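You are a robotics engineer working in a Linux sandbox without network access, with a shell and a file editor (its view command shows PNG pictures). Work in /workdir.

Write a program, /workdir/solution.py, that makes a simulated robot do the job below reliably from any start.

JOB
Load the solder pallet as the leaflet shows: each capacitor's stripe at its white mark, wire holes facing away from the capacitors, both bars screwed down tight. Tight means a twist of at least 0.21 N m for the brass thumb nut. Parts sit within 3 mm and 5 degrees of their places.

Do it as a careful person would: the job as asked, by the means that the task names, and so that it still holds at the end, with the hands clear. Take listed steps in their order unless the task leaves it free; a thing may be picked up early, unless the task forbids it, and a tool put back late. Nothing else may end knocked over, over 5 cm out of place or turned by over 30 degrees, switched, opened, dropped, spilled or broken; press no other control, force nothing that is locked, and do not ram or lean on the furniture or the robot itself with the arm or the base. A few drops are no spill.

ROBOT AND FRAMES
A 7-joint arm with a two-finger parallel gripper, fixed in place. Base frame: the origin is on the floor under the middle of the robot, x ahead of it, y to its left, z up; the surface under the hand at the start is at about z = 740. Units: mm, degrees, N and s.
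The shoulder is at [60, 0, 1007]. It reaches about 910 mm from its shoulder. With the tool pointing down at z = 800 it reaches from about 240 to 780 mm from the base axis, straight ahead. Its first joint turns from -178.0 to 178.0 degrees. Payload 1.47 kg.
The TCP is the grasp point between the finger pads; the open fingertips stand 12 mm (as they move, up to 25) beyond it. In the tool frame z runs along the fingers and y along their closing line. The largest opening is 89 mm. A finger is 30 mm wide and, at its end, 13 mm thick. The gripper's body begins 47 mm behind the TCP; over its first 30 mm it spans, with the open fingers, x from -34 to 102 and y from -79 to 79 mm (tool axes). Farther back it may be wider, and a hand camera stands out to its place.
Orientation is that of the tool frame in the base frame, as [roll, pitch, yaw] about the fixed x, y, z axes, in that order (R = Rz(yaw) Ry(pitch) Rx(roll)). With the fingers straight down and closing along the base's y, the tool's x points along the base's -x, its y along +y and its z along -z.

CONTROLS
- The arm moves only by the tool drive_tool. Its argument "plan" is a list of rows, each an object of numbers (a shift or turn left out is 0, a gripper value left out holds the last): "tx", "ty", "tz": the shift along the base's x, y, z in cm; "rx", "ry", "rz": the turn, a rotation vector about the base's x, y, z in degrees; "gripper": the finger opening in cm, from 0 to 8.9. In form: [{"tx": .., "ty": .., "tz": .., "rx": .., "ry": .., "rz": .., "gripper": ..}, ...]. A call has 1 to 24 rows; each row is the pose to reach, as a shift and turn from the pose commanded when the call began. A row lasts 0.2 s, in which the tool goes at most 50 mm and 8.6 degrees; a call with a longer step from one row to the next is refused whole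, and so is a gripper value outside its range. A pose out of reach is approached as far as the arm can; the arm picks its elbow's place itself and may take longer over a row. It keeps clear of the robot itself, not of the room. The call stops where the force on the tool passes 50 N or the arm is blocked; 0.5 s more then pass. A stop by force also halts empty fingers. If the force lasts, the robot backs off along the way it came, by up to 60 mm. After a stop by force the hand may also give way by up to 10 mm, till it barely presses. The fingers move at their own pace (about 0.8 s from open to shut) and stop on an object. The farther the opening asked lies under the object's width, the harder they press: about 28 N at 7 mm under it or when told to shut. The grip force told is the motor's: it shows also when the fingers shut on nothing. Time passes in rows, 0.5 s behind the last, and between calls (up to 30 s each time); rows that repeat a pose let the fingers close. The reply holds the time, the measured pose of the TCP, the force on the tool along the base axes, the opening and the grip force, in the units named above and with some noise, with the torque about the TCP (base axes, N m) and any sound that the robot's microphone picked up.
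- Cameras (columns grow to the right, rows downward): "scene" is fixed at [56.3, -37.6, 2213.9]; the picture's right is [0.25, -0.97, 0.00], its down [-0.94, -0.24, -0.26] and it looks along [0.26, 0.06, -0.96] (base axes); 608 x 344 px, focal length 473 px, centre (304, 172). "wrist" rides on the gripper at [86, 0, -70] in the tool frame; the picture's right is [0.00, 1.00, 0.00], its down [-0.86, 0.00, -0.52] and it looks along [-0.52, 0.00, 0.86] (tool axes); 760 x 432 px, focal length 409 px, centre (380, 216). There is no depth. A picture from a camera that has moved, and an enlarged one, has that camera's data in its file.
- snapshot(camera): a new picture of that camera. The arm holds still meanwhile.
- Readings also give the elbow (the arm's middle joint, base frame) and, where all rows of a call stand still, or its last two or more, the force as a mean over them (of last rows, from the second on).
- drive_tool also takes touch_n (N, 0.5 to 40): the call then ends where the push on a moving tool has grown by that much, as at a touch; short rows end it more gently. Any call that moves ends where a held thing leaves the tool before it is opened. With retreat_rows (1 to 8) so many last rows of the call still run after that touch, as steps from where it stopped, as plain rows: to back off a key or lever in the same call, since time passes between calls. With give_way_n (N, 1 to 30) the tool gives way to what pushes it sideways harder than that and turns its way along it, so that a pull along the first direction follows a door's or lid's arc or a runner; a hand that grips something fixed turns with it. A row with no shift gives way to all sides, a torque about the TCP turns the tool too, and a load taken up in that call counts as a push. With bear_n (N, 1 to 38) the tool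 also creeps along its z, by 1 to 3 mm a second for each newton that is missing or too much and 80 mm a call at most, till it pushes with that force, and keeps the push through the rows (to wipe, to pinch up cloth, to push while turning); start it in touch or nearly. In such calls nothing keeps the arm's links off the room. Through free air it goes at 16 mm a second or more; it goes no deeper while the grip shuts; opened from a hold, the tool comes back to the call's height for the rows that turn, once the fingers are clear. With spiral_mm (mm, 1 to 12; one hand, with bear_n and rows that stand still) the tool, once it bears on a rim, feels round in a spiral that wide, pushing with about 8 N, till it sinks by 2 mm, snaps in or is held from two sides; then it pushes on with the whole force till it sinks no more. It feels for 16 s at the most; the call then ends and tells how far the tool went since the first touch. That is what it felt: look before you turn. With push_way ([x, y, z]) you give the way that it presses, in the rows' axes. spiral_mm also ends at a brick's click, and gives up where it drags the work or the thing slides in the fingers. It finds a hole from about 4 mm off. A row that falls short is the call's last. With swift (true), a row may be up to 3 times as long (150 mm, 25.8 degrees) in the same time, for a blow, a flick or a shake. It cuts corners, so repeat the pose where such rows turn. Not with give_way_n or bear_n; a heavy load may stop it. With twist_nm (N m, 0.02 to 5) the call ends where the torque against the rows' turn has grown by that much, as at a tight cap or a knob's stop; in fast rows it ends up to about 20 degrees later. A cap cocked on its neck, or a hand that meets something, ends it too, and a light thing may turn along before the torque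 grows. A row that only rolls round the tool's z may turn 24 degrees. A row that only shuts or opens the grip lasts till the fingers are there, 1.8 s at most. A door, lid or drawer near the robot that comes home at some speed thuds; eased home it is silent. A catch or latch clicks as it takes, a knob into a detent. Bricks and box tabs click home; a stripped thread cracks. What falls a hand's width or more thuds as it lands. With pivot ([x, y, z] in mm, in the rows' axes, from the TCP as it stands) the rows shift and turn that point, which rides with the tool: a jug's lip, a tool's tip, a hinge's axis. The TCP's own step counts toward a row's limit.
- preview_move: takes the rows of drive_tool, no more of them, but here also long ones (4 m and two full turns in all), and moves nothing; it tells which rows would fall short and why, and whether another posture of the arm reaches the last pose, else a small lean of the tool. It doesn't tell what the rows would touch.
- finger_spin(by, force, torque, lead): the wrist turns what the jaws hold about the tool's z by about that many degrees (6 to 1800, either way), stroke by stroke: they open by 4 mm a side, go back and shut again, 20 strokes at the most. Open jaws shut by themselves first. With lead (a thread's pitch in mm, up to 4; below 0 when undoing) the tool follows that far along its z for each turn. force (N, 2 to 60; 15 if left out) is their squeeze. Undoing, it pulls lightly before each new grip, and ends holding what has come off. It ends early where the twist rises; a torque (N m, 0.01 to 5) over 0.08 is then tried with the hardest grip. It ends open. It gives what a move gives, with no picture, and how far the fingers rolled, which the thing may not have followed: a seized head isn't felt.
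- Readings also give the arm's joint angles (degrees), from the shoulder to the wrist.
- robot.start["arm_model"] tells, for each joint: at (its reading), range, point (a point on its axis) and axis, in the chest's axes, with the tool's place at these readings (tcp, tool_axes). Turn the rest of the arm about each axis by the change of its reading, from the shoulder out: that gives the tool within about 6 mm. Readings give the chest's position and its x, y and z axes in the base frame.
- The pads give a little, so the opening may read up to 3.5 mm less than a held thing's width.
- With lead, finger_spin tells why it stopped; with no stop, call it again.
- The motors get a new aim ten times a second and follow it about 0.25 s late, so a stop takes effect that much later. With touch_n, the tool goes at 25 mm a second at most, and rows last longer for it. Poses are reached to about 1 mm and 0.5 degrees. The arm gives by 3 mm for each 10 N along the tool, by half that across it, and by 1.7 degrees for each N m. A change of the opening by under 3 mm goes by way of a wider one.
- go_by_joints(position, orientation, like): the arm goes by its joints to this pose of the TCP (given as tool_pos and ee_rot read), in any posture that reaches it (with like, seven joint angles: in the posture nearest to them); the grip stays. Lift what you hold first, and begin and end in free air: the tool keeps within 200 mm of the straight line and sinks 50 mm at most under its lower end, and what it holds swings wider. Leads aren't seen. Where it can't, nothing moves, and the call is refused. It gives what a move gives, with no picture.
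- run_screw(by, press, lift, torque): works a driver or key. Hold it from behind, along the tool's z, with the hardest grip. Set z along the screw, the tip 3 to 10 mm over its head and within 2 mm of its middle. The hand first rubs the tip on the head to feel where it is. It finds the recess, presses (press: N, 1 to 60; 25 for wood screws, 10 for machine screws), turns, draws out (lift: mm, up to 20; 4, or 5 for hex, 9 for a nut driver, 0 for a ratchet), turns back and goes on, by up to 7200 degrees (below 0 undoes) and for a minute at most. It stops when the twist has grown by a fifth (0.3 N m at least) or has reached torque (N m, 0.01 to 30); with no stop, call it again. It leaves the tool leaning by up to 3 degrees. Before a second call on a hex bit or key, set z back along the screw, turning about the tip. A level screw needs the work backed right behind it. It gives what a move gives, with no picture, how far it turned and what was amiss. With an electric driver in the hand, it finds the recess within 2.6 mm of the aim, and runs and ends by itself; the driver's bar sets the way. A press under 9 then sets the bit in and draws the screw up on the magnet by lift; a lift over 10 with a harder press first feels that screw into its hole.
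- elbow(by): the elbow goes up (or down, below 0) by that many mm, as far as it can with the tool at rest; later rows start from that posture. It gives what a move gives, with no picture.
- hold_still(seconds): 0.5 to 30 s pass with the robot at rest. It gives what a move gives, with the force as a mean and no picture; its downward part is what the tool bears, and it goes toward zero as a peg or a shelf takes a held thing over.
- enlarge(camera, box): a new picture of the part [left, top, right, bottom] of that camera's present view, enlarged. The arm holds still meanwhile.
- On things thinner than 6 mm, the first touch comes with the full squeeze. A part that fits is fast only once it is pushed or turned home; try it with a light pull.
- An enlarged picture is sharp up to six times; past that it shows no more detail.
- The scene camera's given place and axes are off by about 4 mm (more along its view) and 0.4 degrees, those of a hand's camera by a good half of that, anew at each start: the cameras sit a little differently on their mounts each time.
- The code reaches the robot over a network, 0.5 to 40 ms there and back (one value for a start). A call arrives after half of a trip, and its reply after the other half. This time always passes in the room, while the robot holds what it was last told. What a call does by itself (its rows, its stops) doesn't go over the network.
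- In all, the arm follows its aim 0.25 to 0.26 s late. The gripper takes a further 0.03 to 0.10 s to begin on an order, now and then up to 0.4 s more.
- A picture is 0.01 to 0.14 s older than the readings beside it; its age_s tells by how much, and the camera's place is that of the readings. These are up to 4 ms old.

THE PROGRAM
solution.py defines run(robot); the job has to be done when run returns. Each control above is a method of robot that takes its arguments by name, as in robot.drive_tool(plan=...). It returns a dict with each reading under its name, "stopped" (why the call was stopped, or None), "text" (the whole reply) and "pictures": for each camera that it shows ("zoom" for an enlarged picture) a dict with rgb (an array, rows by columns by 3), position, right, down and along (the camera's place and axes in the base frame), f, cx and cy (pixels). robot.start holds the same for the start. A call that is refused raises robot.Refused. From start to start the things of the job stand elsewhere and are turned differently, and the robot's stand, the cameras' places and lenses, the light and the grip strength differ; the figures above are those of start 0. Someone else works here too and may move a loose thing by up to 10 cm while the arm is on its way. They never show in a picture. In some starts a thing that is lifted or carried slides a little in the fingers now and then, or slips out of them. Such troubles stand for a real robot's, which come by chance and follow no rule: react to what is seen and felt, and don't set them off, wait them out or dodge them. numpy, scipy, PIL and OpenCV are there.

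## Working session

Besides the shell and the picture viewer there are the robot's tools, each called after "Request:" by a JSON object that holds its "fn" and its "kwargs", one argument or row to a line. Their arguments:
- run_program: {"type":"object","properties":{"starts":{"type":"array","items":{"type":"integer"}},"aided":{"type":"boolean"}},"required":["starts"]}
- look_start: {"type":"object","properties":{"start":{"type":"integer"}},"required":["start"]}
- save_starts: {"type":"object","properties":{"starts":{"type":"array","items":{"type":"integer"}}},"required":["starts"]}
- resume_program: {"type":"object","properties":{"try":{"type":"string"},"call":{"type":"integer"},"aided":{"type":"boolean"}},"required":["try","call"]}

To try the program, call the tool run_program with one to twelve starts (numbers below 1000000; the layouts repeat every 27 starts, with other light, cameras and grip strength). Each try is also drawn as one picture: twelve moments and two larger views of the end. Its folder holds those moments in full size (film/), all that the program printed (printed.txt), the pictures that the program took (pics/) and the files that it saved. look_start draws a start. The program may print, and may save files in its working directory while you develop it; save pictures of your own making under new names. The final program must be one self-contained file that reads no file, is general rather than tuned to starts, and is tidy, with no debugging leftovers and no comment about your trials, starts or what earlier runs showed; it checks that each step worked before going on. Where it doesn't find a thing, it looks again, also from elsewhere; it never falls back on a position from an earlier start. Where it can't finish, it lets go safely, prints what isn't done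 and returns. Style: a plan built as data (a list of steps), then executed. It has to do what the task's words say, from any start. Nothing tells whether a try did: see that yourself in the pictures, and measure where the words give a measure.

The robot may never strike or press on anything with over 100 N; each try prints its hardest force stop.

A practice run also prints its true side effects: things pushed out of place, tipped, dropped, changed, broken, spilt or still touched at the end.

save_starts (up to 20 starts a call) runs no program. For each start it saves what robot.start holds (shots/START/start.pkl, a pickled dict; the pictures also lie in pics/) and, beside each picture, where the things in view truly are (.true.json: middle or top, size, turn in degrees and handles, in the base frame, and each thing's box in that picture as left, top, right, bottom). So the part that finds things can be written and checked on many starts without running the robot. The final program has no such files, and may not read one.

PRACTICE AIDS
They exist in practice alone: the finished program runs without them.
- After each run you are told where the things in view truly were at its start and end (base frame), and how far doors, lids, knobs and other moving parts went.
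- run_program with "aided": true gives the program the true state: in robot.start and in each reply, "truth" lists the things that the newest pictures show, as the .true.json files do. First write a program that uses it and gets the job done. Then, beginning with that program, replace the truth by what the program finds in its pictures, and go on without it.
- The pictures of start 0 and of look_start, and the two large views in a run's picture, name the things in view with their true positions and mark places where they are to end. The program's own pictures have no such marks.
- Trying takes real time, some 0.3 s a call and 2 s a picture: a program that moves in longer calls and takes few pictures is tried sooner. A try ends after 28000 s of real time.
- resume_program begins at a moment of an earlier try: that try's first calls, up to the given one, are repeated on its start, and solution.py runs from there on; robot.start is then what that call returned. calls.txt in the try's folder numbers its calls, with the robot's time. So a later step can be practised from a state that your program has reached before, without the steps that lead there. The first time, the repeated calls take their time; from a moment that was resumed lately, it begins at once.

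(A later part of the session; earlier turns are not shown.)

```bash
cd /workdir && cat src/40_pilot.py src/42_scout.py src/44_hand.py
```

```text
# ---------------------------------------------------------------- getting about

FLIGHT_LEVELS = TABLE_Z + np.array([56.0, 84.0, 120.0, 180.0, 280.0])
RIGHTINGS = ((0, []), (40, [(300, 600)]), (80, [(450, 450)]))  # a cost, and the radii at which the hand is righted

Hold = namedtuple("Hold", "thing pose width")  # the part's pose in the tool's frame


def ways_between(start, goal, points):
    """Ways across from over one pose to over another, the lowest and straightest first."""
    def righted(pose, bounds):
        position = at_radius(pose[:3, 3], np.clip(radius_of(pose[:3, 3]), *bounds))
        return tool_pose(position, heading_and_swing(pose)[0])

    choices = sorted(product(FLIGHT_LEVELS, RIGHTINGS, RIGHTINGS), key=lambda item: item[0] + item[1][0] + item[2][0])
    for level, (_, first), (_, last) in choices:
        stops = [start, *(righted(start, bounds) for bounds in first), *(righted(goal, bounds) for bounds in last), goal]
        yield [shift(z=max(0, level - carry(stop, points)[:, 2].min())) @ stop for stop in stops]


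class Pilot:
    """Takes the hand, and what it holds, from place to place."""

    def __init__(self, robot):
        self.arm = Arm(robot)
        self.eye = Eye(self.arm)
        self.scene = Scene()
        self.hold = None

    def outline(self, gap):
        """Points on the hand, as it is and opened to gap, and on what it holds; in the tool's frame."""
        points = [hand_points(min(opening, 30), opening) for opening in {self.arm.gap, gap or self.arm.gap}]
        if self.hold:
            points.append(carry(self.hold.pose, self.hold.thing.kind.shape.points[::3]))
        return np.vstack(points)

    def travel(self, goal, gap=None, keep_clear=False):
        """Goes up, across and down to a pose by a low way that is clear; with keep_clear it may stay higher."""
        arm, points = self.arm, self.outline(gap)
        heights = cv2.dilate(self.scene.heights(self.hold and self.hold.thing), np.ones((21, 21))) + 10
        heights = np.maximum(heights, FLIGHT_LEVELS[0] - 3)

        def is_clear(poses):
            placed = np.array([carry(pose, points) for pose in poses])
            return (placed[..., 2] > heights_at(heights, placed)).all()

        if arm.is_contorted():
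            arm.unwind()
        for _ in range(20 * keep_clear):
            if not is_clear([goal]):
                goal = shift(z=8) @ goal
        way, least = None, np.inf
        for stops in ways_between(arm.tool, goal, points):
            across = np.array(arm.route(stops, 12)[len(arm.route(stops[:1], 12)) - 1:])
            unreached = (~in_reach(across, 10)).sum()
            if unreached < least and is_clear(across):
                way, least = stops, unreached
            if least == 0:
                break
        if way is None:
            log("  no way", brief(arm.tool), brief(goal))  # debug
            raise Trouble("there is no clear way for the hand")
        if least: log("  UNREACHED", least, brief(arm.tool), brief(goal))  # debug
        strayed, step = abs(arm.joints[2]) > 30, 30 if self.hold else 45
        if (strayed or gap is not None) and norm(way[0] - arm.tool) > 1:
            arm.move(way[0], rest=1, step=step)
        if strayed:
            arm.call("elbow", by=300)
        arm.move(*(pose for pose, after in zip(way, way[1:] + [goal]) if norm(pose - after) > 0.01), goal, gap=gap, step=step)

    def look_from(self, tool):
        self.travel(tool, 89, keep_clear=True)
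        return self.eye.look()

    def view(self, point, distance, heading, straight_down=False):
        return self.look_from(self.eye.pose_to_see(np.asarray(point, float), distance, heading, straight_down))


# ---------------------------------------------------------------- finding things

PLAIN_STRIPE = 0.2  # of its contrast
LOOKOUTS = [SHOULDER + carry(turn("z", angle), (radius, 0, 0))
            for radius, angles in ((300, (-75, -25, 25, 75)), (620, (-60, -30, 0, 30, 60))) for angle in angles]


class Scout(Pilot):
    """Finds and measures things with the wrist camera."""

    def find_pallet(self):
        for x, y, heading in ((440, 0, 0), (480, 150, 90), (480, -150, -90), (480, -400, -90), (600, 0, 0), (480, 400, 90)):
            picture = self.view((x, y, TABLE_Z), 480, heading, True)
            picture.grey = np.percentile(picture.rgb.mean(2), 35) * np.array([1.07, 1.02, 0.91])
            for yaws in (range(-99, -80, 3), range(0, 360, 4)):
                _, pose = self.scene.find_fixture(PALLET, [picture], yaws)
                if pose is not None:
                    spots, colours = picture.spots_of(PALLET, pose)
                    grey = picture.colours_at(picture.project(spots[colours == "grey"]))
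                    picture.grey = np.median(grey, 0) if len(grey) else picture.grey
                    log("pallet", brief(pose), score_of(PALLET, pose, [picture]), picture.grey)  # debug
                    if score_of(PALLET, pose, [picture]) > SURE:
                        self.eye.grey = picture.grey
                        self.scene.add_fixture(PALLET, pose)
                        return
        raise Trouble("the pallet is nowhere to be seen")

    def overview(self):
        """Pictures from straight above, along the whole width of the workplace."""
        pallet, side = self.scene.fixtures[PALLET], np.sign(self.arm.tool[1, 3]) or 1
        return [self.view(pallet[:3, 3] + [50, side * y, 0], 420, side * heading, True)
                for y, heading in ((420, 90), (210, 90), (0, 90), (0, -90), (-210, -90), (-420, -90))]

    def calibrate_eye(self, pictures):
        """Measures the camera's mount on the pallet, from these pictures and four close ones."""
        pallet = self.scene.fixtures[PALLET]
        pockets = sorted((carry(pallet, (x, y, PLATE)) for x, y in POCKETS), key=lambda point: bearing(point - pallet[:3, 3]),
                         reverse=bool(self.arm.tool[1, 3] > pallet[1, 3]))
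        pictures = pictures + [self.view(point, 225, bearing(point - pallet[:3, 3])) for point in pockets]
        self.eye.align(pictures)
        showing = [picture for picture in map(self.eye.corrected, pictures) if len(picture.edges_of(PALLET, pallet)[0]) > 250]
        mount, pallet, misses = calibrate(PALLET, pallet, showing)
        log("mount", self.eye.offset, mount[:3, 3], turn_between(np.eye(4), mount), brief(pallet), np.array(misses))  # debug
        if np.median(misses) > 1:
            raise Trouble("the pictures of the pallet disagree")
        self.eye.mount = mount
        self.scene.add_fixture(PALLET, pallet)

    def find_furniture(self, pictures):
        for shape, yaws in product((TRAY, LEAFLET), (range(-102, -77, 6), range(0, 360, 6))):
            if shape not in self.scene.fixtures:
                score, pose = self.scene.find_fixture(shape, pictures, yaws)
                log("fixture", shape is TRAY, score, brief(pose) if pose is not None else "")  # debug
                if score > 0.35:
                    self.scene.add_fixture(shape, pose)

    def survey(self):
        """Finds the tray, the leaflet and the parts."""
        pictures = self.overview()
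        self.calibrate_eye(pictures)
        pictures, pallet = [self.eye.corrected(picture) for picture in pictures], self.scene.fixtures[PALLET][:3, 3]
        self.find_furniture(pictures)
        if len(self.scene.fixtures) < 3:
            pictures += [self.view(pallet + [170, y, 0], 480, 0, True) for y in (150, -150)]
            self.find_furniture(pictures)
        self.scene.update(pictures)
        log("FOUND", [(kind.name, [round(thing.score, 2) for thing in self.scene.of_kind(kind)]) for kind in KINDS])  # debug
        for kind in KINDS:
            self.seek(kind, kind.count * (kind is not SPARE_RELAYS), pallet + [250, 0, 0])

    def look_around(self, point):
        """Brings the scene up to date round a point, from two sides; gives the pictures."""
        point = at_radius(np.array([*point[:2], TABLE_Z]), np.clip(radius_of(point), 300, 660))
        pictures = []
        for sign in (-1, 1):
            tools = [self.eye.pose_to_see(point, 330, bearing(outward(point)) + sign * side, True) for side in (60, 90, 120, 30)]
            pictures.append(self.look_from(min(tools, key=strain)))
        for shape in (PALLET, TRAY):
            if shape in self.scene.fixtures:
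                self.scene.follow(shape, pictures)
        self.scene.update(pictures)
        return pictures

    def seek(self, kind, count, near):
        """Looks further and further from a point, till so many parts of a kind are accounted for."""
        for point in [near, *sorted(LOOKOUTS, key=lambda point: norm((point - near)[:2]))]:
            if len(self.scene.of_kind(kind)) >= count:
                return
            log("  seek", kind.name, count, point)  # debug
            pictures = self.look_around(point)
            if len(self.scene.of_kind(kind)) < count:
                self.scene.detect(kind, pictures, FAINT)
            for thing in self.scene.of_kind(kind):
                if thing.score < LIKELY and not thing.studied:
                    with suppress(Trouble):
                        self.hover_over(thing)
                        self.examine(thing)

    def hover_over(self, thing, *tools):
        """Goes to where a part can be seen well: to one of the tool poses, if that is in reach."""
        for tool in (*tools, *self.eye.viewpoints(thing.middle, 190)):
            if in_reach(tool, 5):
                self.travel(tool, 60, keep_clear=True)
                return
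        raise Trouble(f"the {thing.kind.name} is out of reach")

    def examine(self, thing):
        """Measures a part under the hand; if it is not as expected, from more sides."""
        kind, shape, scene = thing.kind, thing.kind.shape, self.scene
        pictures = [self.eye.look_closely(carry(thing.pose, shape.vertices), 14)]
        (score, pose), *rivals = scene.confirm(thing, pictures)
        others = scene.bodies(thing.middle, thing)
        free = refine(shape, pose, pictures, (2, 2, 2, 5, 5, 3), reach=1.5, others=others)
        gain = score_of(shape, free, pictures, others) - score
        log("  examine", kind.name, score, brief(pose), "free", gain, brief(free), "rival", best_of(rivals)[0])  # debug
        askew = gain > 0.05 and (norm(turn_between(pose, free)) > 3 or abs(free[2, 3] - pose[2, 3]) > 2.5)
        doubtful = score < SURE or askew or best_of(rivals)[0] > 0.92 * score or (lean_of(pose) > 3 and not thing.studied)
        if doubtful and (colour_agreement(shape, pose, pictures, others) > 0.15 or edge_agreement(shape, pose, pictures, others) > FIRM):
            pictures = self.from_three_sides(thing, pictures)
            score, pose = scene.study(thing, pictures)
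        if score < (FAINT if edge_agreement(shape, pose, pictures, others) > 0.68 else LIKELY):
            scene.things.remove(thing)
            scene.mirages.append((kind, thing.middle))
            raise Trouble(f"the {kind.name} is not where it was seen")
        if kind is CAPACITORS and lean_of(pose) < 3:
            if stripe_in(pictures[0], pose)[0] < PLAIN_STRIPE:
                pictures = self.from_three_sides(thing, pictures)
            contrast, pose = best_of(stripe_in(picture, pose) for picture in pictures)
            log("  stripe", contrast, brief(pose))  # debug
            if contrast < PLAIN_STRIPE / 2:
                raise Trouble("the capacitor's stripe is not to be seen")
        elif not kind.period and lean_of(pose) >= 3:
            pose = pose @ turn("z", bearing(pose[2, :2]) - 90)
        thing.pose, thing.score = pose, score

    def from_three_sides(self, thing, pictures):
        """Adds close pictures of a part from other sides to these."""
        for tool in self.eye.viewpoints(thing.middle, 190):
            sight = unit((tool @ self.eye.on_tool)[:3, 3] - thing.middle)
            if len(pictures) < 3 and all(sight @ unit(picture.eye - thing.middle) < 0.8 for picture in pictures):
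                self.travel(tool, 89, keep_clear=True)
                pictures = pictures + [self.eye.look_closely(carry(thing.pose, thing.kind.shape.vertices), 28)]
        return pictures


# ---------------------------------------------------------------- taking and leaving

HOVER = 60.0  # this far behind a grasp, the part lies in the middle of the picture
GLARE = 0.7  # a held part is known for what it is, so its colours count for little


def way_out(tool):
    """The steepest way up between the pads."""
    return unit(UP - tool[:3, 1] * tool[2, 1])


def fit_in_hand(shape, pose, picture):
    """The best fit of a held part that may have slid down, or else turned, between the pads: (score, pose)."""
    closing, out = picture.tool[:3, 1], way_out(picture.tool)
    axes, pivot = np.stack([np.cross(closing, out), closing, out], 1), carry(picture.tool, (0, 0, 15))

    def fitted(start, spread, reach):
        found = refine(shape, start, [picture], spread, axes, reach)
        return score_of(shape, found, [picture], glare=GLARE) - 0.004 * norm(turn_between(pose, found)), found

    best = best_of(fitted(shift(*-depth * out) @ pose, (0.4, 0.2, 3, 0, 1, 0), 1.5) for depth in np.arange(0, 13, 2))
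    if best[0] < 0.7:
        starts = [shift(*axes @ (aside, 0, -depth)) @ turned_about(pose, pivot, angle * closing)
                  for aside, depth, angle in (*product((-5, 0, 5), (0, 4, 8), (-20, -8, 0, 8, 20)), *product((0,), range(12, 31, 3), (0,)))]
        score, found = best_of(fitted(start, (3, 0.2, 3, 0, 8, 0), 3) for start in starts)
        best = best_of([best, (score - 0.03, found)])
    return best


class Hand(Scout):
    """Takes parts, keeps track of them between the fingers and sets them down."""

    def best_move(self, thing, seats):
        """The best move for a part that the arm can follow."""
        refused = []
        for move in moves_for(self.scene, thing, seats, self.arm.tool):
            tools = [thing.pose @ move.grasp.entry, move.goal @ move.grasp.tool]
            if any(norm(turn_between(tool, other)) < 6 and norm(tool - other) < 15 for tool in tools for other in refused + thing.tried):
                continue
            log("  move", move.cost, move.grasp.width, brief(tools[0]), "->", brief(tools[1]))  # debug
            beyond = [tool for tool in tools if not is_plain(tool) and not self.arm.reaches(shift(z=40) @ tool, tool)]
            refused += beyond
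            if not beyond:
                return move
            if len(refused) > 30:
                break
        thing.tried = []
        raise Trouble(f"there is no way to take the {thing.kind.name}")

    def approach(self, thing, seats):
        """Measures a part from behind the grasp that it seems to call for."""
        tools = []
        with suppress(Trouble):
            tools.append(thing.pose @ self.best_move(thing, seats).grasp.entry @ shift(z=-HOVER))
        self.hover_over(thing, *tools)
        self.examine(thing)

    def take(self, thing, grasp):
        """Shuts the fingers on a part, and sees how it stands between them."""
        arm, shape, tool = self.arm, thing.kind.shape, thing.pose @ grasp.entry
        out = way_out(tool)
        above = (carry(thing.pose, shape.vertices) @ out).max() - (carry(tool, hand_points(grasp.width, 0)) @ out).min() + 4
        self.travel(shift(*out * above) @ tool, grasp.width + SPARE_OPENING)
        arm.settle(shift(*out * above) @ tool, 0.7)
        arm.feel(-out * above, 6, 4)
        thing.tried.append(tool)
        if (arm.tool[:3, 3] - tool[:3, 3]) @ out > 2.5:
            raise Trouble(f"something is in the fingers' way at the {thing.kind.name}")
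        arm.set_gap(grasp.width - 8)
        if abs(arm.gap - grasp.width) > 3:
            arm.set_gap(grasp.width + SPARE_OPENING)
            raise Trouble(f"the fingers did not shut on the {thing.kind.name}")
        pose = inverse(arm.tool) @ tool @ inverse(grasp.tool)
        pose[1, 3] -= carry(pose @ grasp.tool, (0, 0, 15))[1]
        if lean_of(arm.tool @ pose) < 3:
            picture = self.eye.look_closely(carry(thing.pose, shape.vertices), 6)
            others = self.scene.bodies(thing.middle, thing)
            spread = (1, 1, 0, 0, 0, 1.5 if thing.kind.period else 0)
            seen = refine(shape, arm.tool @ pose, [picture], spread, reach=1.5, others=others)
            log("  in hand", score_of(shape, seen, [picture], others), (inverse(picture.tool) @ seen - pose)[:3, 3], turn_between(arm.tool @ pose, seen))  # debug
            pose = inverse(picture.tool) @ seen
        return Hold(thing, pose, grasp.width)

    def pick_up(self, thing, grasp):
        self.hold = self.take(thing, grasp)
        self.arm.move(shift(z=8) @ self.arm.tool, rest=1, step=8)

    def holds(self):
        return self.hold is not None and abs(self.arm.gap - self.hold.width) < 4

    def check_hold(self, goal):
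        """Sees whether the part has moved between the pads, and whether it can still be brought to its goal."""
        thing, pose, width = self.hold
        if not self.holds():
            raise Trouble(f"the {thing.kind.name} has slipped out")
        shape = thing.kind.shape
        picture = self.eye.look_closely(carry(self.arm.tool @ pose, shape.vertices), 12)
        thing.pose = picture.tool @ pose
        before = score_of(shape, thing.pose, [picture], glare=GLARE)
        score, seen = fit_in_hand(shape, thing.pose, picture)
        pixels = picture.project(carry(seen, shape.vertices)) - picture.project(carry(thing.pose, shape.vertices))
        moved = abs(pixels).max() / picture.scale(thing.middle)
        log("  hold", before, score, moved, (inverse(picture.tool) @ seen - pose)[:3, 3], turn_between(thing.pose, seen) @ picture.tool[:3, :3], "was", pose[:3].ravel())  # debug
        if moved > 0.6 and score > before + 0.08:
            log("  SLID")  # debug
            thing.pose, self.hold = seen, Hold(thing, inverse(picture.tool) @ seen, width)
            if np.isinf(Room(self.scene.heights(without=thing)).costs([goal @ inverse(self.hold.pose)], [width])[0]):
                raise Trouble(f"the {thing.kind.name} has turned too far in the fingers")

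    def let_go(self):
        """Opens the fingers and draws back to where the part can be seen."""
        thing, pose, width = self.hold
        thing.pose, thing.studied, thing.tried, self.hold = self.arm.tool @ pose, False, [], None
        self.arm.set_gap(width + SPARE_OPENING)
        self.arm.move(shift(*way_out(self.arm.tool) * HOVER) @ self.arm.tool, step=20)

    def set_down(self, goal, slack=10):
        """Lowers the held part onto the table till it touches, at most slack mm early."""
        arm, thing = self.arm, self.hold.thing
        self.travel(shift(z=45) @ goal @ inverse(self.hold.pose))
        self.check_hold(goal)
        tool = goal @ inverse(self.hold.pose)
        arm.move(shift(z=45) @ tool, rest=1)
        if not arm.feel(-33 * UP, 4, 4):
            arm.feel(-20 * UP, 4)
        if arm.tool[2, 3] > tool[2, 3] + slack:
            raise Trouble(f"the spot for the {thing.kind.name} is not free")
        self.let_go()
        rest, yaw = (goal, 0) if lean_of(goal) > 60 else (UPRIGHT, bearing(goal[:3, 0]))
        thing.pose = resting(thing.kind.shape, rest, yaw, thing.middle * [1, 1, 0] + TABLE_Z * UP)
        thing.laid = abs(goal[2, 2]) < 0.5

    def resting_places(self):
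        """Poses on the table for the held part: as upright as can be, else just as it hangs in the hand."""
        thing, pose, width = self.hold
        kind, room = thing.kind, Room(self.scene.heights(without=thing))
        for rests in ([UPRIGHT], tipping_into(kind, [UPRIGHT]), kind.rests[1:]):
            yield from (move.goal for move in moves_to_table(self.scene, room, kind, rests, [Grasp(inverse(pose), None, width, 0)]))
        for spot, _ in free_spots(self.scene, room, kind):
            tool = tool_pose(spot, bearing(outward(spot)))
            yield shift(z=TABLE_Z - carry(tool, self.outline(None))[:, 2].min()) @ tool @ pose

    def put_aside(self):
        """Leaves the held part on a free spot."""
        tried = []
        while self.holds():
            goal = next((goal for goal in self.resting_places() if all(norm(goal - other) > 40 for other in tried)), None)
            if goal is None:
                raise Trouble(f"there is no free spot for the {self.hold.thing.kind.name}")
            tried.append(goal)
            with suppress(Trouble):
                self.set_down(goal, 10 if len(tried) == 1 else 45)

    def recover(self, point):
        """After a mishap near a point: frees the hand, finds what it has lost and looks at how things stand."""
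        self.put_aside()
        if self.hold:
            thing, self.hold, here = self.hold.thing, None, self.arm.tool[:3, 3]
            count, back = len(self.scene.of_kind(thing.kind)), (thing.middle - here) * [1, 1, 0]
            self.scene.things.remove(thing)
            self.seek(thing.kind, count, here + min(norm(back), 90) * unit(back))
        else:
            self.look_around(point)

    def withdraw(self):
        self.put_aside()
        self.hold = None
        self.travel(tool_pose((380, 0, TABLE_Z + 260), 0), 89)
```

```bash
cd /workdir && cat src/00_head.py src/05_debug.py src/25_scene.py
```

```text
"""Loads the solder pallet: boards, relays, capacitors, terminal blocks, bars and thumb nuts.

Every thing is found by matching a model of its edges and colours with pictures of the wrist
camera. Poses are 4 x 4 matrices in the base frame; lengths are in mm and angles in degrees.
"""
from collections import namedtuple
from contextlib import suppress
from functools import lru_cache
from itertools import product

import cv2
import numpy as np
from scipy.ndimage import gaussian_filter1d
from scipy.optimize import least_squares
from scipy.spatial import ConvexHull
from scipy.spatial.transform import Rotation

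TABLE_Z = 740.0
SHOULDER = np.array([60.0, 0.0, 1007.0])
UP = np.array([0.0, 0.0, 1.0])


class Trouble(Exception):
    """A step did not work out; the message tells what was seen or felt."""


# ---------------------------------------------------------------- poses

def shift(x=0.0, y=0.0, z=0.0):
    pose = np.eye(4)
    pose[:3, 3] = x, y, z
    return pose


def spin(vector):
    """The pose that turns by a rotation vector."""
    pose = np.eye(4)
    pose[:3, :3] = Rotation.from_rotvec(vector, degrees=True).as_matrix()
    return pose


def turn(axis, angle):
    return spin(np.eye(3)["xyz".index(axis)] * angle)


def inverse(pose):
    return np.linalg.inv(pose)


def carry(pose, points):
    return np.asarray(points, float) @ pose[:3, :3].T + pose[:3, 3]


def turn_between(a, b):
    """The rotation vector, in base axes, that takes pose a to pose b."""
    return Rotation.from_matrix(b[:3, :3] @ a[:3, :3].T).as_rotvec(degrees=True)


def turned_about(pose, point, vector):
    return shift(*point) @ spin(vector) @ shift(*-np.asarray(point)) @ pose


def norm(vector):
    return float(np.linalg.norm(vector))


def unit(vectors):
    return vectors / (np.linalg.norm(vectors, axis=-1, keepdims=True) + 1e-12)


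def dot(a, b):
    return (a * b).sum(-1, keepdims=True)


def angle_about(axis, a, b):
    """The angle from a to b round an axis."""
    return np.degrees(np.arctan2(dot(np.cross(a, b), axis), dot(a, b)))


def wrap(angle):
    return (angle + 180.0) % 360.0 - 180.0


def bearing(vector):
    return float(np.degrees(np.arctan2(vector[1], vector[0])))


def lean_of(pose):
    """The angle between the pose's z axis and the vertical."""
    return float(np.degrees(np.arccos(np.clip(pose[2, 2], -1, 1))))


def fingertip(gap):
    """How far the fingertips stand beyond the TCP; they swing on 55 mm links."""
    return np.sqrt(55.0 ** 2 - ((gap - 18.0) / 2) ** 2) - 29.7



import time as _time, pickle as _pickle  # debug
_log = open("log.txt", "w") if __name__ != "__offline__" else None  # debug
def log(*words):  # debug
    text = " ".join(np.array2string(np.round(w, 2), suppress_small=True, max_line_width=200) if isinstance(w, np.ndarray) else f"{w:.2f}" if isinstance(w, float) else str(w) for w in words)  # debug
    print(text, file=_log, flush=True)  # debug
def brief(pose):  # debug
    return "(%.1f %.1f %.1f | %.1f lean %.1f)" % (*pose[:3, 3], bearing(pose[:3, 0]), min(lean_of(pose), 180 - lean_of(pose)) if abs(lean_of(pose) - 90) > 25 and pose[2, 2] < 0 else lean_of(pose))  # debug
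_calls = [0]  # debug
def debug_call(arm, control, arguments, reply):  # debug
    _calls[0] += 1  # debug
    extra = {k: v for k, v in arguments.items() if k not in ("plan", "box", "camera")}  # debug
    text = reply.get("text", "")  # debug
    sound = [line for line in text.splitlines() if "sound" in line or "hear" in line]  # debug
    log("   #%d" % _calls[0], reply.get("clock"), control, len(arguments.get("plan", [])), extra or "", brief(arm.tool), "gap", arm.gap, "F", reply.get("force"), "q", np.round(reply.get("joint angles", [0])).astype(int), reply.get("stopped") or "", sound or "", text.replace("\n", "; ") if control in ("finger_spin", "go_by_joints", "preview_move") or "spiral_mm" in arguments else "")  # debug


# ---------------------------------------------------------------- what lies where

SURE, LIKELY, FAINT = 0.45, 0.27, 0.14  # of a score
FIRM = 0.52  # of the edges' agreement
MAP_CORNER, MAP_SIZE = np.array([50, -850]), (1100, 1700)


class Thing:
    def __init__(self, kind, pose, score):
        self.kind, self.pose, self.score = kind, pose, score
        self.seated = self.studied = self.laid = False  # laid: set down on its side on purpose
        self.failures, self.tried = 0, []  # the tool poses from which it was to be taken

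    @property
    def middle(self):
        return carry(self.pose, self.kind.shape.middle)


def paint_heights(heights, shape, pose, up_to=np.inf):
    """Raises a map of heights (1 mm cells) to the upper side of a thing, or of its lower solids."""
    for solid, planes in zip(shape.solids, shape.planes):
        if solid[:, 2].max() > up_to:
            continue
        cells = carry(pose, solid)[:, :2] - MAP_CORNER
        low, high = (np.clip(corner, 0, MAP_SIZE).astype(int) for corner in (cells.min(0), cells.max(0) + 2))
        x, y = np.mgrid[low[0]:high[0], low[1]:high[1]] + MAP_CORNER[:, None, None]
        top, bottom = np.full(x.shape, 2000.0), np.zeros(x.shape)
        for a, b, c, d in planes @ inverse(pose):
            level = (0.4 - d - a * x - b * y) / (c if abs(c) > 1e-6 else 1e-6)
            top, bottom = (np.minimum(top, level), bottom) if c >= -1e-6 else (top, np.maximum(bottom, level))
        region = heights[low[0]:high[0], low[1]:high[1]]
        np.maximum(region, np.where(top >= bottom, top - 0.4, 0), out=region, casting="unsafe")


def heights_at(heights, points):
    cells = np.rint(np.asarray(points)[..., :2] - MAP_CORNER).astype(int).clip(0, np.array(MAP_SIZE) - 1)
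    return heights[cells[..., 0], cells[..., 1]]


def resting(shape, rest, yaw, point):
    """The pose in which a thing lies in this way with its middle over a point of the floor."""
    pose = turn("z", yaw) @ rest
    return shift(*(point - [*carry(pose, shape.middle)[:2], carry(pose, shape.vertices)[:, 2].min()])) @ pose


def look_alikes(kind, pose):
    """A pose, and those in which the part would look nearly the same, on the same floor."""
    poses = [pose @ turned_about(np.eye(4), kind.shape.middle, turn_between(UPRIGHT, like)) for like in (UPRIGHT, *kind.likes)]
    lowest = [carry(other, kind.shape.vertices)[:, 2].min() for other in poses]
    return [shift(z=lowest[0] - low) @ other for other, low in zip(poses, lowest)]


def is_over(shape, pose, point):
    """Whether a point is over a fixture that stands at this pose."""
    return (abs(carry(inverse(pose), point)[:2]) < shape.vertices.max(0)[:2]).all()


def best_of(found):
    return max(found, key=lambda item: item[0], default=(0.0, None))


class Scene:
    """The fixtures and the parts as they were last seen."""

    def __init__(self):
        self.fixtures = {}
        self.things = []
        self.footing = []  # points that are known to lie over the table
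        self.mirages = []  # kinds and places of what turned out to be nothing
        self.ground = np.full(MAP_SIZE, TABLE_Z, np.float32)

    def of_kind(self, kind):
        return [thing for thing in self.things if thing.kind is kind]

    def bodies(self, near=None, without=None):
        things = [thing for thing in self.things if thing is not without and (near is None or norm(thing.middle - near) < 190)]
        return [*self.fixtures.items(), *((thing.kind.shape, thing.pose) for thing in things)]

    def heights(self, without=None):
        heights = self.ground.copy()
        for shape, pose in self.bodies(without=without)[len(self.fixtures):]:
            paint_heights(heights, shape, pose)
        return heights

    def add_fixture(self, shape, pose):
        self.fixtures[shape] = pose
        self.footing.extend(carry(pose, shape.points[::10])[:, :2])
        self.ground[:] = TABLE_Z
        for body in self.fixtures.items():
            paint_heights(self.ground, *body)

    def find_fixture(self, shape, pictures, yaws):
        """The best fit of a large thing anywhere in the pictures: (score, pose)."""
        others, found, fits = [body for body in self.fixtures.items() if body[0] is not shape], [], []
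        for picture in pictures:
            for column in (0.25, 0.5, 0.75):
                middle = picture.on_level(np.array(picture.rgb.shape[1::-1]) * [column, 0.45], TABLE_Z)
                poses = [shift(*middle) @ turn("z", yaw) for yaw in yaws]
                found += [(*item, picture) for item in search(shape, poses, picture, 150, 3.5, others)]
        for _, pose, picture in sorted(found, key=lambda item: -item[0])[:8]:
            for radius, grain in ((50, 3), (12, 1.5)):
                poses = [pose @ turn("z", step * grain / 2) for step in range(-3, 4)]
                pose = best_of([(-9, pose), *search(shape, poses, picture, radius, grain, others)])[1]
            pose = refine(shape, pose, pictures, reach=4, others=others)
            taken = np.vstack([SHOULDER, *(carry(other, body.spots) for body, other in others)]) * [1, 1, 0]
            if not shape.hides(carry(inverse(pose), taken), np.array([0, 0, 1e5])).any():
                fits.append((score_of(shape, pose, pictures, others), pose))
        return best_of(fits)

    def floors_near(self, point, radius):
        """The heights of the larger level surfaces round a point."""
        levels = np.rint(heights_at(self.ground, point + patch(0, 0, 2 * radius, 2 * radius, 0, 9, 9)))
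        floors = [float(level) for level in np.unique(levels) if (levels == level).mean() > 0.15 and level < TABLE_Z + 14]
        return [floor for floor in floors if not any(0 < other - floor < 3 for other in floors)] or [TABLE_Z]

    def fit(self, kind, rests, picture, pixel, radius, pictures, without=None):
        """The best fit of a part that shows near a pixel and lies in one of these ways: (score, pose)."""
        shape, fits = kind.shape, []
        point = picture.on_level(pixel, TABLE_Z + 20)
        others = self.bodies(point, without)
        step = 280 / np.linalg.norm(shape.vertices - shape.middle, axis=1).max()
        for floor in self.floors_near(point, 18):
            spot = picture.on_level(pixel, floor + 1.4 * shape.middle[2]) * [1, 1, 0] + floor * UP
            for rest in rests:
                period = kind.period if abs(rest[2, 2]) > 0.5 else 360
                poses = [resting(shape, rest, yaw, spot) for yaw in np.arange(0, period or 1, step)]
                for _, pose in search(shape, poses, picture, radius, 1.3, others, keep=3):
                    pose = refine(shape, pose, pictures, reach=2.5, others=others)
                    afloat = abs(np.median(heights_at(self.ground, carry(pose, shape.points))) - floor) > 3
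                    in_view = max(np.mean(picture.shows(carry(pose, shape.spots), others)) for picture in pictures)
                    fits.append((score_of(shape, pose, pictures, others) * (0.8 if afloat else 1) * min(1, in_view / 0.6), pose))
        return best_of(fits)

    def identify(self, kind, picture, pixel, radius, pictures, without=None):
        """Fits a part upright, and failing that lying or leaning."""
        best = self.fit(kind, kind.rests[:1], picture, pixel, radius, pictures, without)
        if best[0] < SURE:
            score, pose = self.fit(kind, kind.rests[1:], picture, pixel, radius, pictures, without)
            best = best_of([best, (0.85 * score, pose)])
        return best

    def blobs(self, kind, pictures):
        """Patches of a kind's colour that belong to nothing known, the plainest first: (picture, pixel)."""
        found = []
        for picture in pictures:
            size = np.array(picture.rgb.shape[1::-1])
            sigma = 0.6 * kind.blob * picture.scale(picture.on_level(size / 2, TABLE_Z + 20))
            like = likeness(picture.rgb, kind.colour, picture.grey) * picture.clear_of(self.bodies())
            cell = int(sigma / 4) + 1
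            like = cv2.blur(like, (cell, cell))[::cell, ::cell]
            heat = cv2.GaussianBlur(like, (0, 0), sigma / cell) - 0.8 * cv2.GaussianBlur(like, (0, 0), 2.5 * sigma / cell)
            for row, column in np.argwhere((heat >= cv2.dilate(heat, np.ones((11, 11)))) & (heat > 0.06)):
                pixel = np.array([column, row]) * cell
                point = picture.on_level(pixel, TABLE_Z + 20)
                if point[0] > 130 and norm(point - SHOULDER) < 1000:
                    whole = picture.shows(point + circle(0, 0, kind.blob + 18, 0, 8)).mean()
                    found.append((heat[row, column] * whole ** 2, picture, pixel))
        return [item[1:] for item in sorted(found, key=lambda item: -item[0])]

    def add(self, thing):
        """Notes a part, unless a better known one fills that room already."""
        rivals = [other for other in self.things if norm(other.middle - thing.middle) < (40 if other.kind is thing.kind is BOARDS else 11)]
        if not any(other.seated or other.score >= thing.score for other in rivals):
            self.things = [other for other in self.things if other not in rivals] + [thing]
            if thing.score >= SURE:
                self.footing.extend(carry(thing.pose, thing.kind.shape.points[::10])[:, :2])

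    def detect(self, kind, pictures, least=LIKELY, tries=8):
        """Adds the parts of a kind that the pictures show, till all are accounted for."""
        reach = 130 if kind is BARS else kind.blob + 4
        for picture, pixel in self.blobs(kind, pictures):
            if tries == 0 or sum(thing.seated or thing.score >= SURE for thing in self.of_kind(kind)) >= kind.count:
                break
            point = picture.on_level(pixel, TABLE_Z + 20)
            mistaken = sum(other is kind and norm(place - point) < 20 for other, place in self.mirages) > 1
            known = kind is BOARDS and any(thing.score >= SURE and norm(thing.middle - point) < 65 for thing in self.of_kind(kind))
            if picture.clear_of(self.bodies())[pixel[1], pixel[0]] and not mistaken and not known:
                showing = [other for other in pictures if other is picture or other.shows(point[None])[0]]
                score, pose = self.identify(kind, picture, pixel, reach, showing)
                log("  blob", kind.name, point[:2].round(), score, brief(pose) if pose is not None else "")  # debug
                if score >= least:
                    self.add(Thing(kind, pose, score))
                tries -= score < SURE
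        for thing in sorted(self.of_kind(kind), key=lambda thing: -thing.score - thing.seated)[kind.count:]:
            self.things.remove(thing)

    def update(self, pictures):
        """Forgets the loose parts that are no longer where they were, and looks for all that are missing."""
        for thing in [thing for thing in self.things if not thing.seated]:
            shape, others = thing.kind.shape, self.bodies(thing.middle, thing)
            showing = [picture for picture in pictures if picture.shows(carry(thing.pose, shape.spots), others).mean() > 0.8]
            if showing:
                pose = refine(shape, thing.pose, showing, others=others)
                if score_of(shape, pose, showing, others) < max(0.7 * LIKELY, 0.5 * thing.score):
                    log("  gone", thing.kind.name, brief(thing.pose))  # debug
                    self.things.remove(thing)
        for kind in KINDS:
            if len(self.of_kind(kind)) < kind.count:
                self.detect(kind, pictures)

    def follow(self, shape, pictures):
        """Finds the pallet or the tray anew if it has been shifted, and takes along what is on it."""
        old = self.fixtures[shape]
        loads = [thing for thing in self.things if is_over(shape, old, thing.middle)]

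        def loads_at(pose):
            return [(thing.kind.shape, pose @ inverse(old) @ thing.pose) for thing in loads]

        def fitted(pose, reach):
            pose = refine(shape, pose, showing, reach=reach, others=loads_at(pose))
            return edge_agreement(shape, pose, showing, loads_at(pose)), pose

        showing = [picture for picture in pictures if len(picture.edges_of(shape, old, loads_at(old))[0]) > 200]
        if not showing:
            return
        edges, pose = fitted(old, 2)
        log("  follow", shape is PALLET, edges, (pose - old)[:2, 3], turn_between(old, pose)[2])  # debug
        if edges < FIRM:
            turns = [old @ turn("z", angle) for angle in np.arange(-15, 15.1, 1.5)]
            edges, pose = best_of(fitted(fitted(start, 4)[1], 2) for picture, radius in product(showing, (15, 110))
                                  for _, start in search(shape, turns, picture, radius, 2, keep=2))
            log("  FOLLOW", edges, pose is not None and ((pose - old)[:2, 3], turn_between(old, pose)[2]))  # debug
        if edges >= FIRM and abs(carry(pose, shape.vertices) - carry(old, shape.vertices)).max() > 1.5:
            for thing in loads:
                thing.pose = pose @ inverse(old) @ thing.pose
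            self.add_fixture(shape, pose)

    def confirm(self, thing, pictures):
        """Fits a part closely round its known pose, and round each that looks like it: (score, pose), the best first."""
        shape, others = thing.kind.shape, self.bodies(thing.middle, thing)

        def fitted(start):
            pose = refine(shape, refine(shape, start, pictures, others=others), pictures, reach=1.0, others=others)
            return score_of(shape, pose, pictures, others), pose

        def fit_round(pose):
            turns = [turned_about(pose, thing.middle, angle * UP) for angle in ((0, -4, 4, -9, 9) if thing.kind.period else (0,))]
            return best_of(map(fitted, [pose, *(found for _, found in search(shape, turns, pictures[0], 7, 0.7, others))]))

        return sorted(map(fit_round, look_alikes(thing.kind, thing.pose)), key=lambda item: -item[0])

    def fit_leaning(self, thing, pictures, fits):
        """Adds fits of a part that lies in any way at all: on what is under it, then round the best middle so far."""
        shape, heights, picture = thing.kind.shape, self.heights(thing), pictures[-1]
        others = self.bodies(thing.middle, thing)

        def laid(pose):
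            for _ in range(3):
                points, middle = carry(pose, shape.points), carry(pose, shape.middle)
                level = middle[2] + (heights_at(heights, points) - points[:, 2]).clip(None, 15).max()
                pose = shift(*picture.on_level(picture.project(middle), level) - middle) @ pose
            return pose

        def fitted(pose):
            for reach in (5, 2.5, 1.2):
                pose = refine(shape, pose, pictures, FREE, reach=reach, others=others)
            return score_of(shape, pose, pictures, others), pose

        turns = [turn("z", yaw) @ turn("x", lean) @ turn("z", roll) @ shift(*-shape.middle)
                 for lean in (range(10, 180, 20) if shape.points.max() < 50 else (4, 10, 20))
                 for yaw in np.linspace(0, 360, int(4 + 16 * np.sin(np.radians(lean))), endpoint=False)
                 for roll in np.arange(0, thing.kind.period or 1, 22.5)]
        starts = [laid(shift(*thing.middle) @ pose) for pose in turns]
        fits += [fitted(laid(pose)) for _, pose in search(shape, starts, picture, 18, 1.5, others, keep=10)]
        if best_of(fits)[0] < 0.6:
            starts = shift(*carry(best_of(fits)[1], shape.middle)) @ np.array(turns)
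            votes = np.sum([[score for score, _ in slide(shape, starts, view, 3, 1.2, others)] for view in pictures], 0)
            fits += map(fitted, starts[np.argsort(-votes)[:14]])

    def study(self, thing, pictures):
        """Tries every way in which a part may lie, on pictures from several sides: (score, pose)."""
        kind, pixel, others = thing.kind, pictures[-1].project(thing.middle), self.bodies(thing.middle, thing)
        best = best_of([*self.confirm(thing, pictures), self.fit(kind, kind.rests, pictures[-1], pixel, 18, pictures, thing)])
        free = refine(kind.shape, best[1], pictures, FREE, reach=3, others=others)
        fits = [(score_of(kind.shape, free, pictures, others), free)]
        if best[0] < 0.6:
            self.fit_leaning(thing, pictures, fits)
        for pose in look_alikes(kind, best_of(fits)[1])[1:]:
            pose = refine(kind.shape, pose, pictures, FREE, others=others)
            fits.append((score_of(kind.shape, pose, pictures, others), pose))
        score, pose = best_of(fits)
        log("  study", kind.name, best[0], brief(best[1]), "free", score, brief(pose))  # debug
        thing.studied = True
        return best_of([best, (score - 0.05, pose)])
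```

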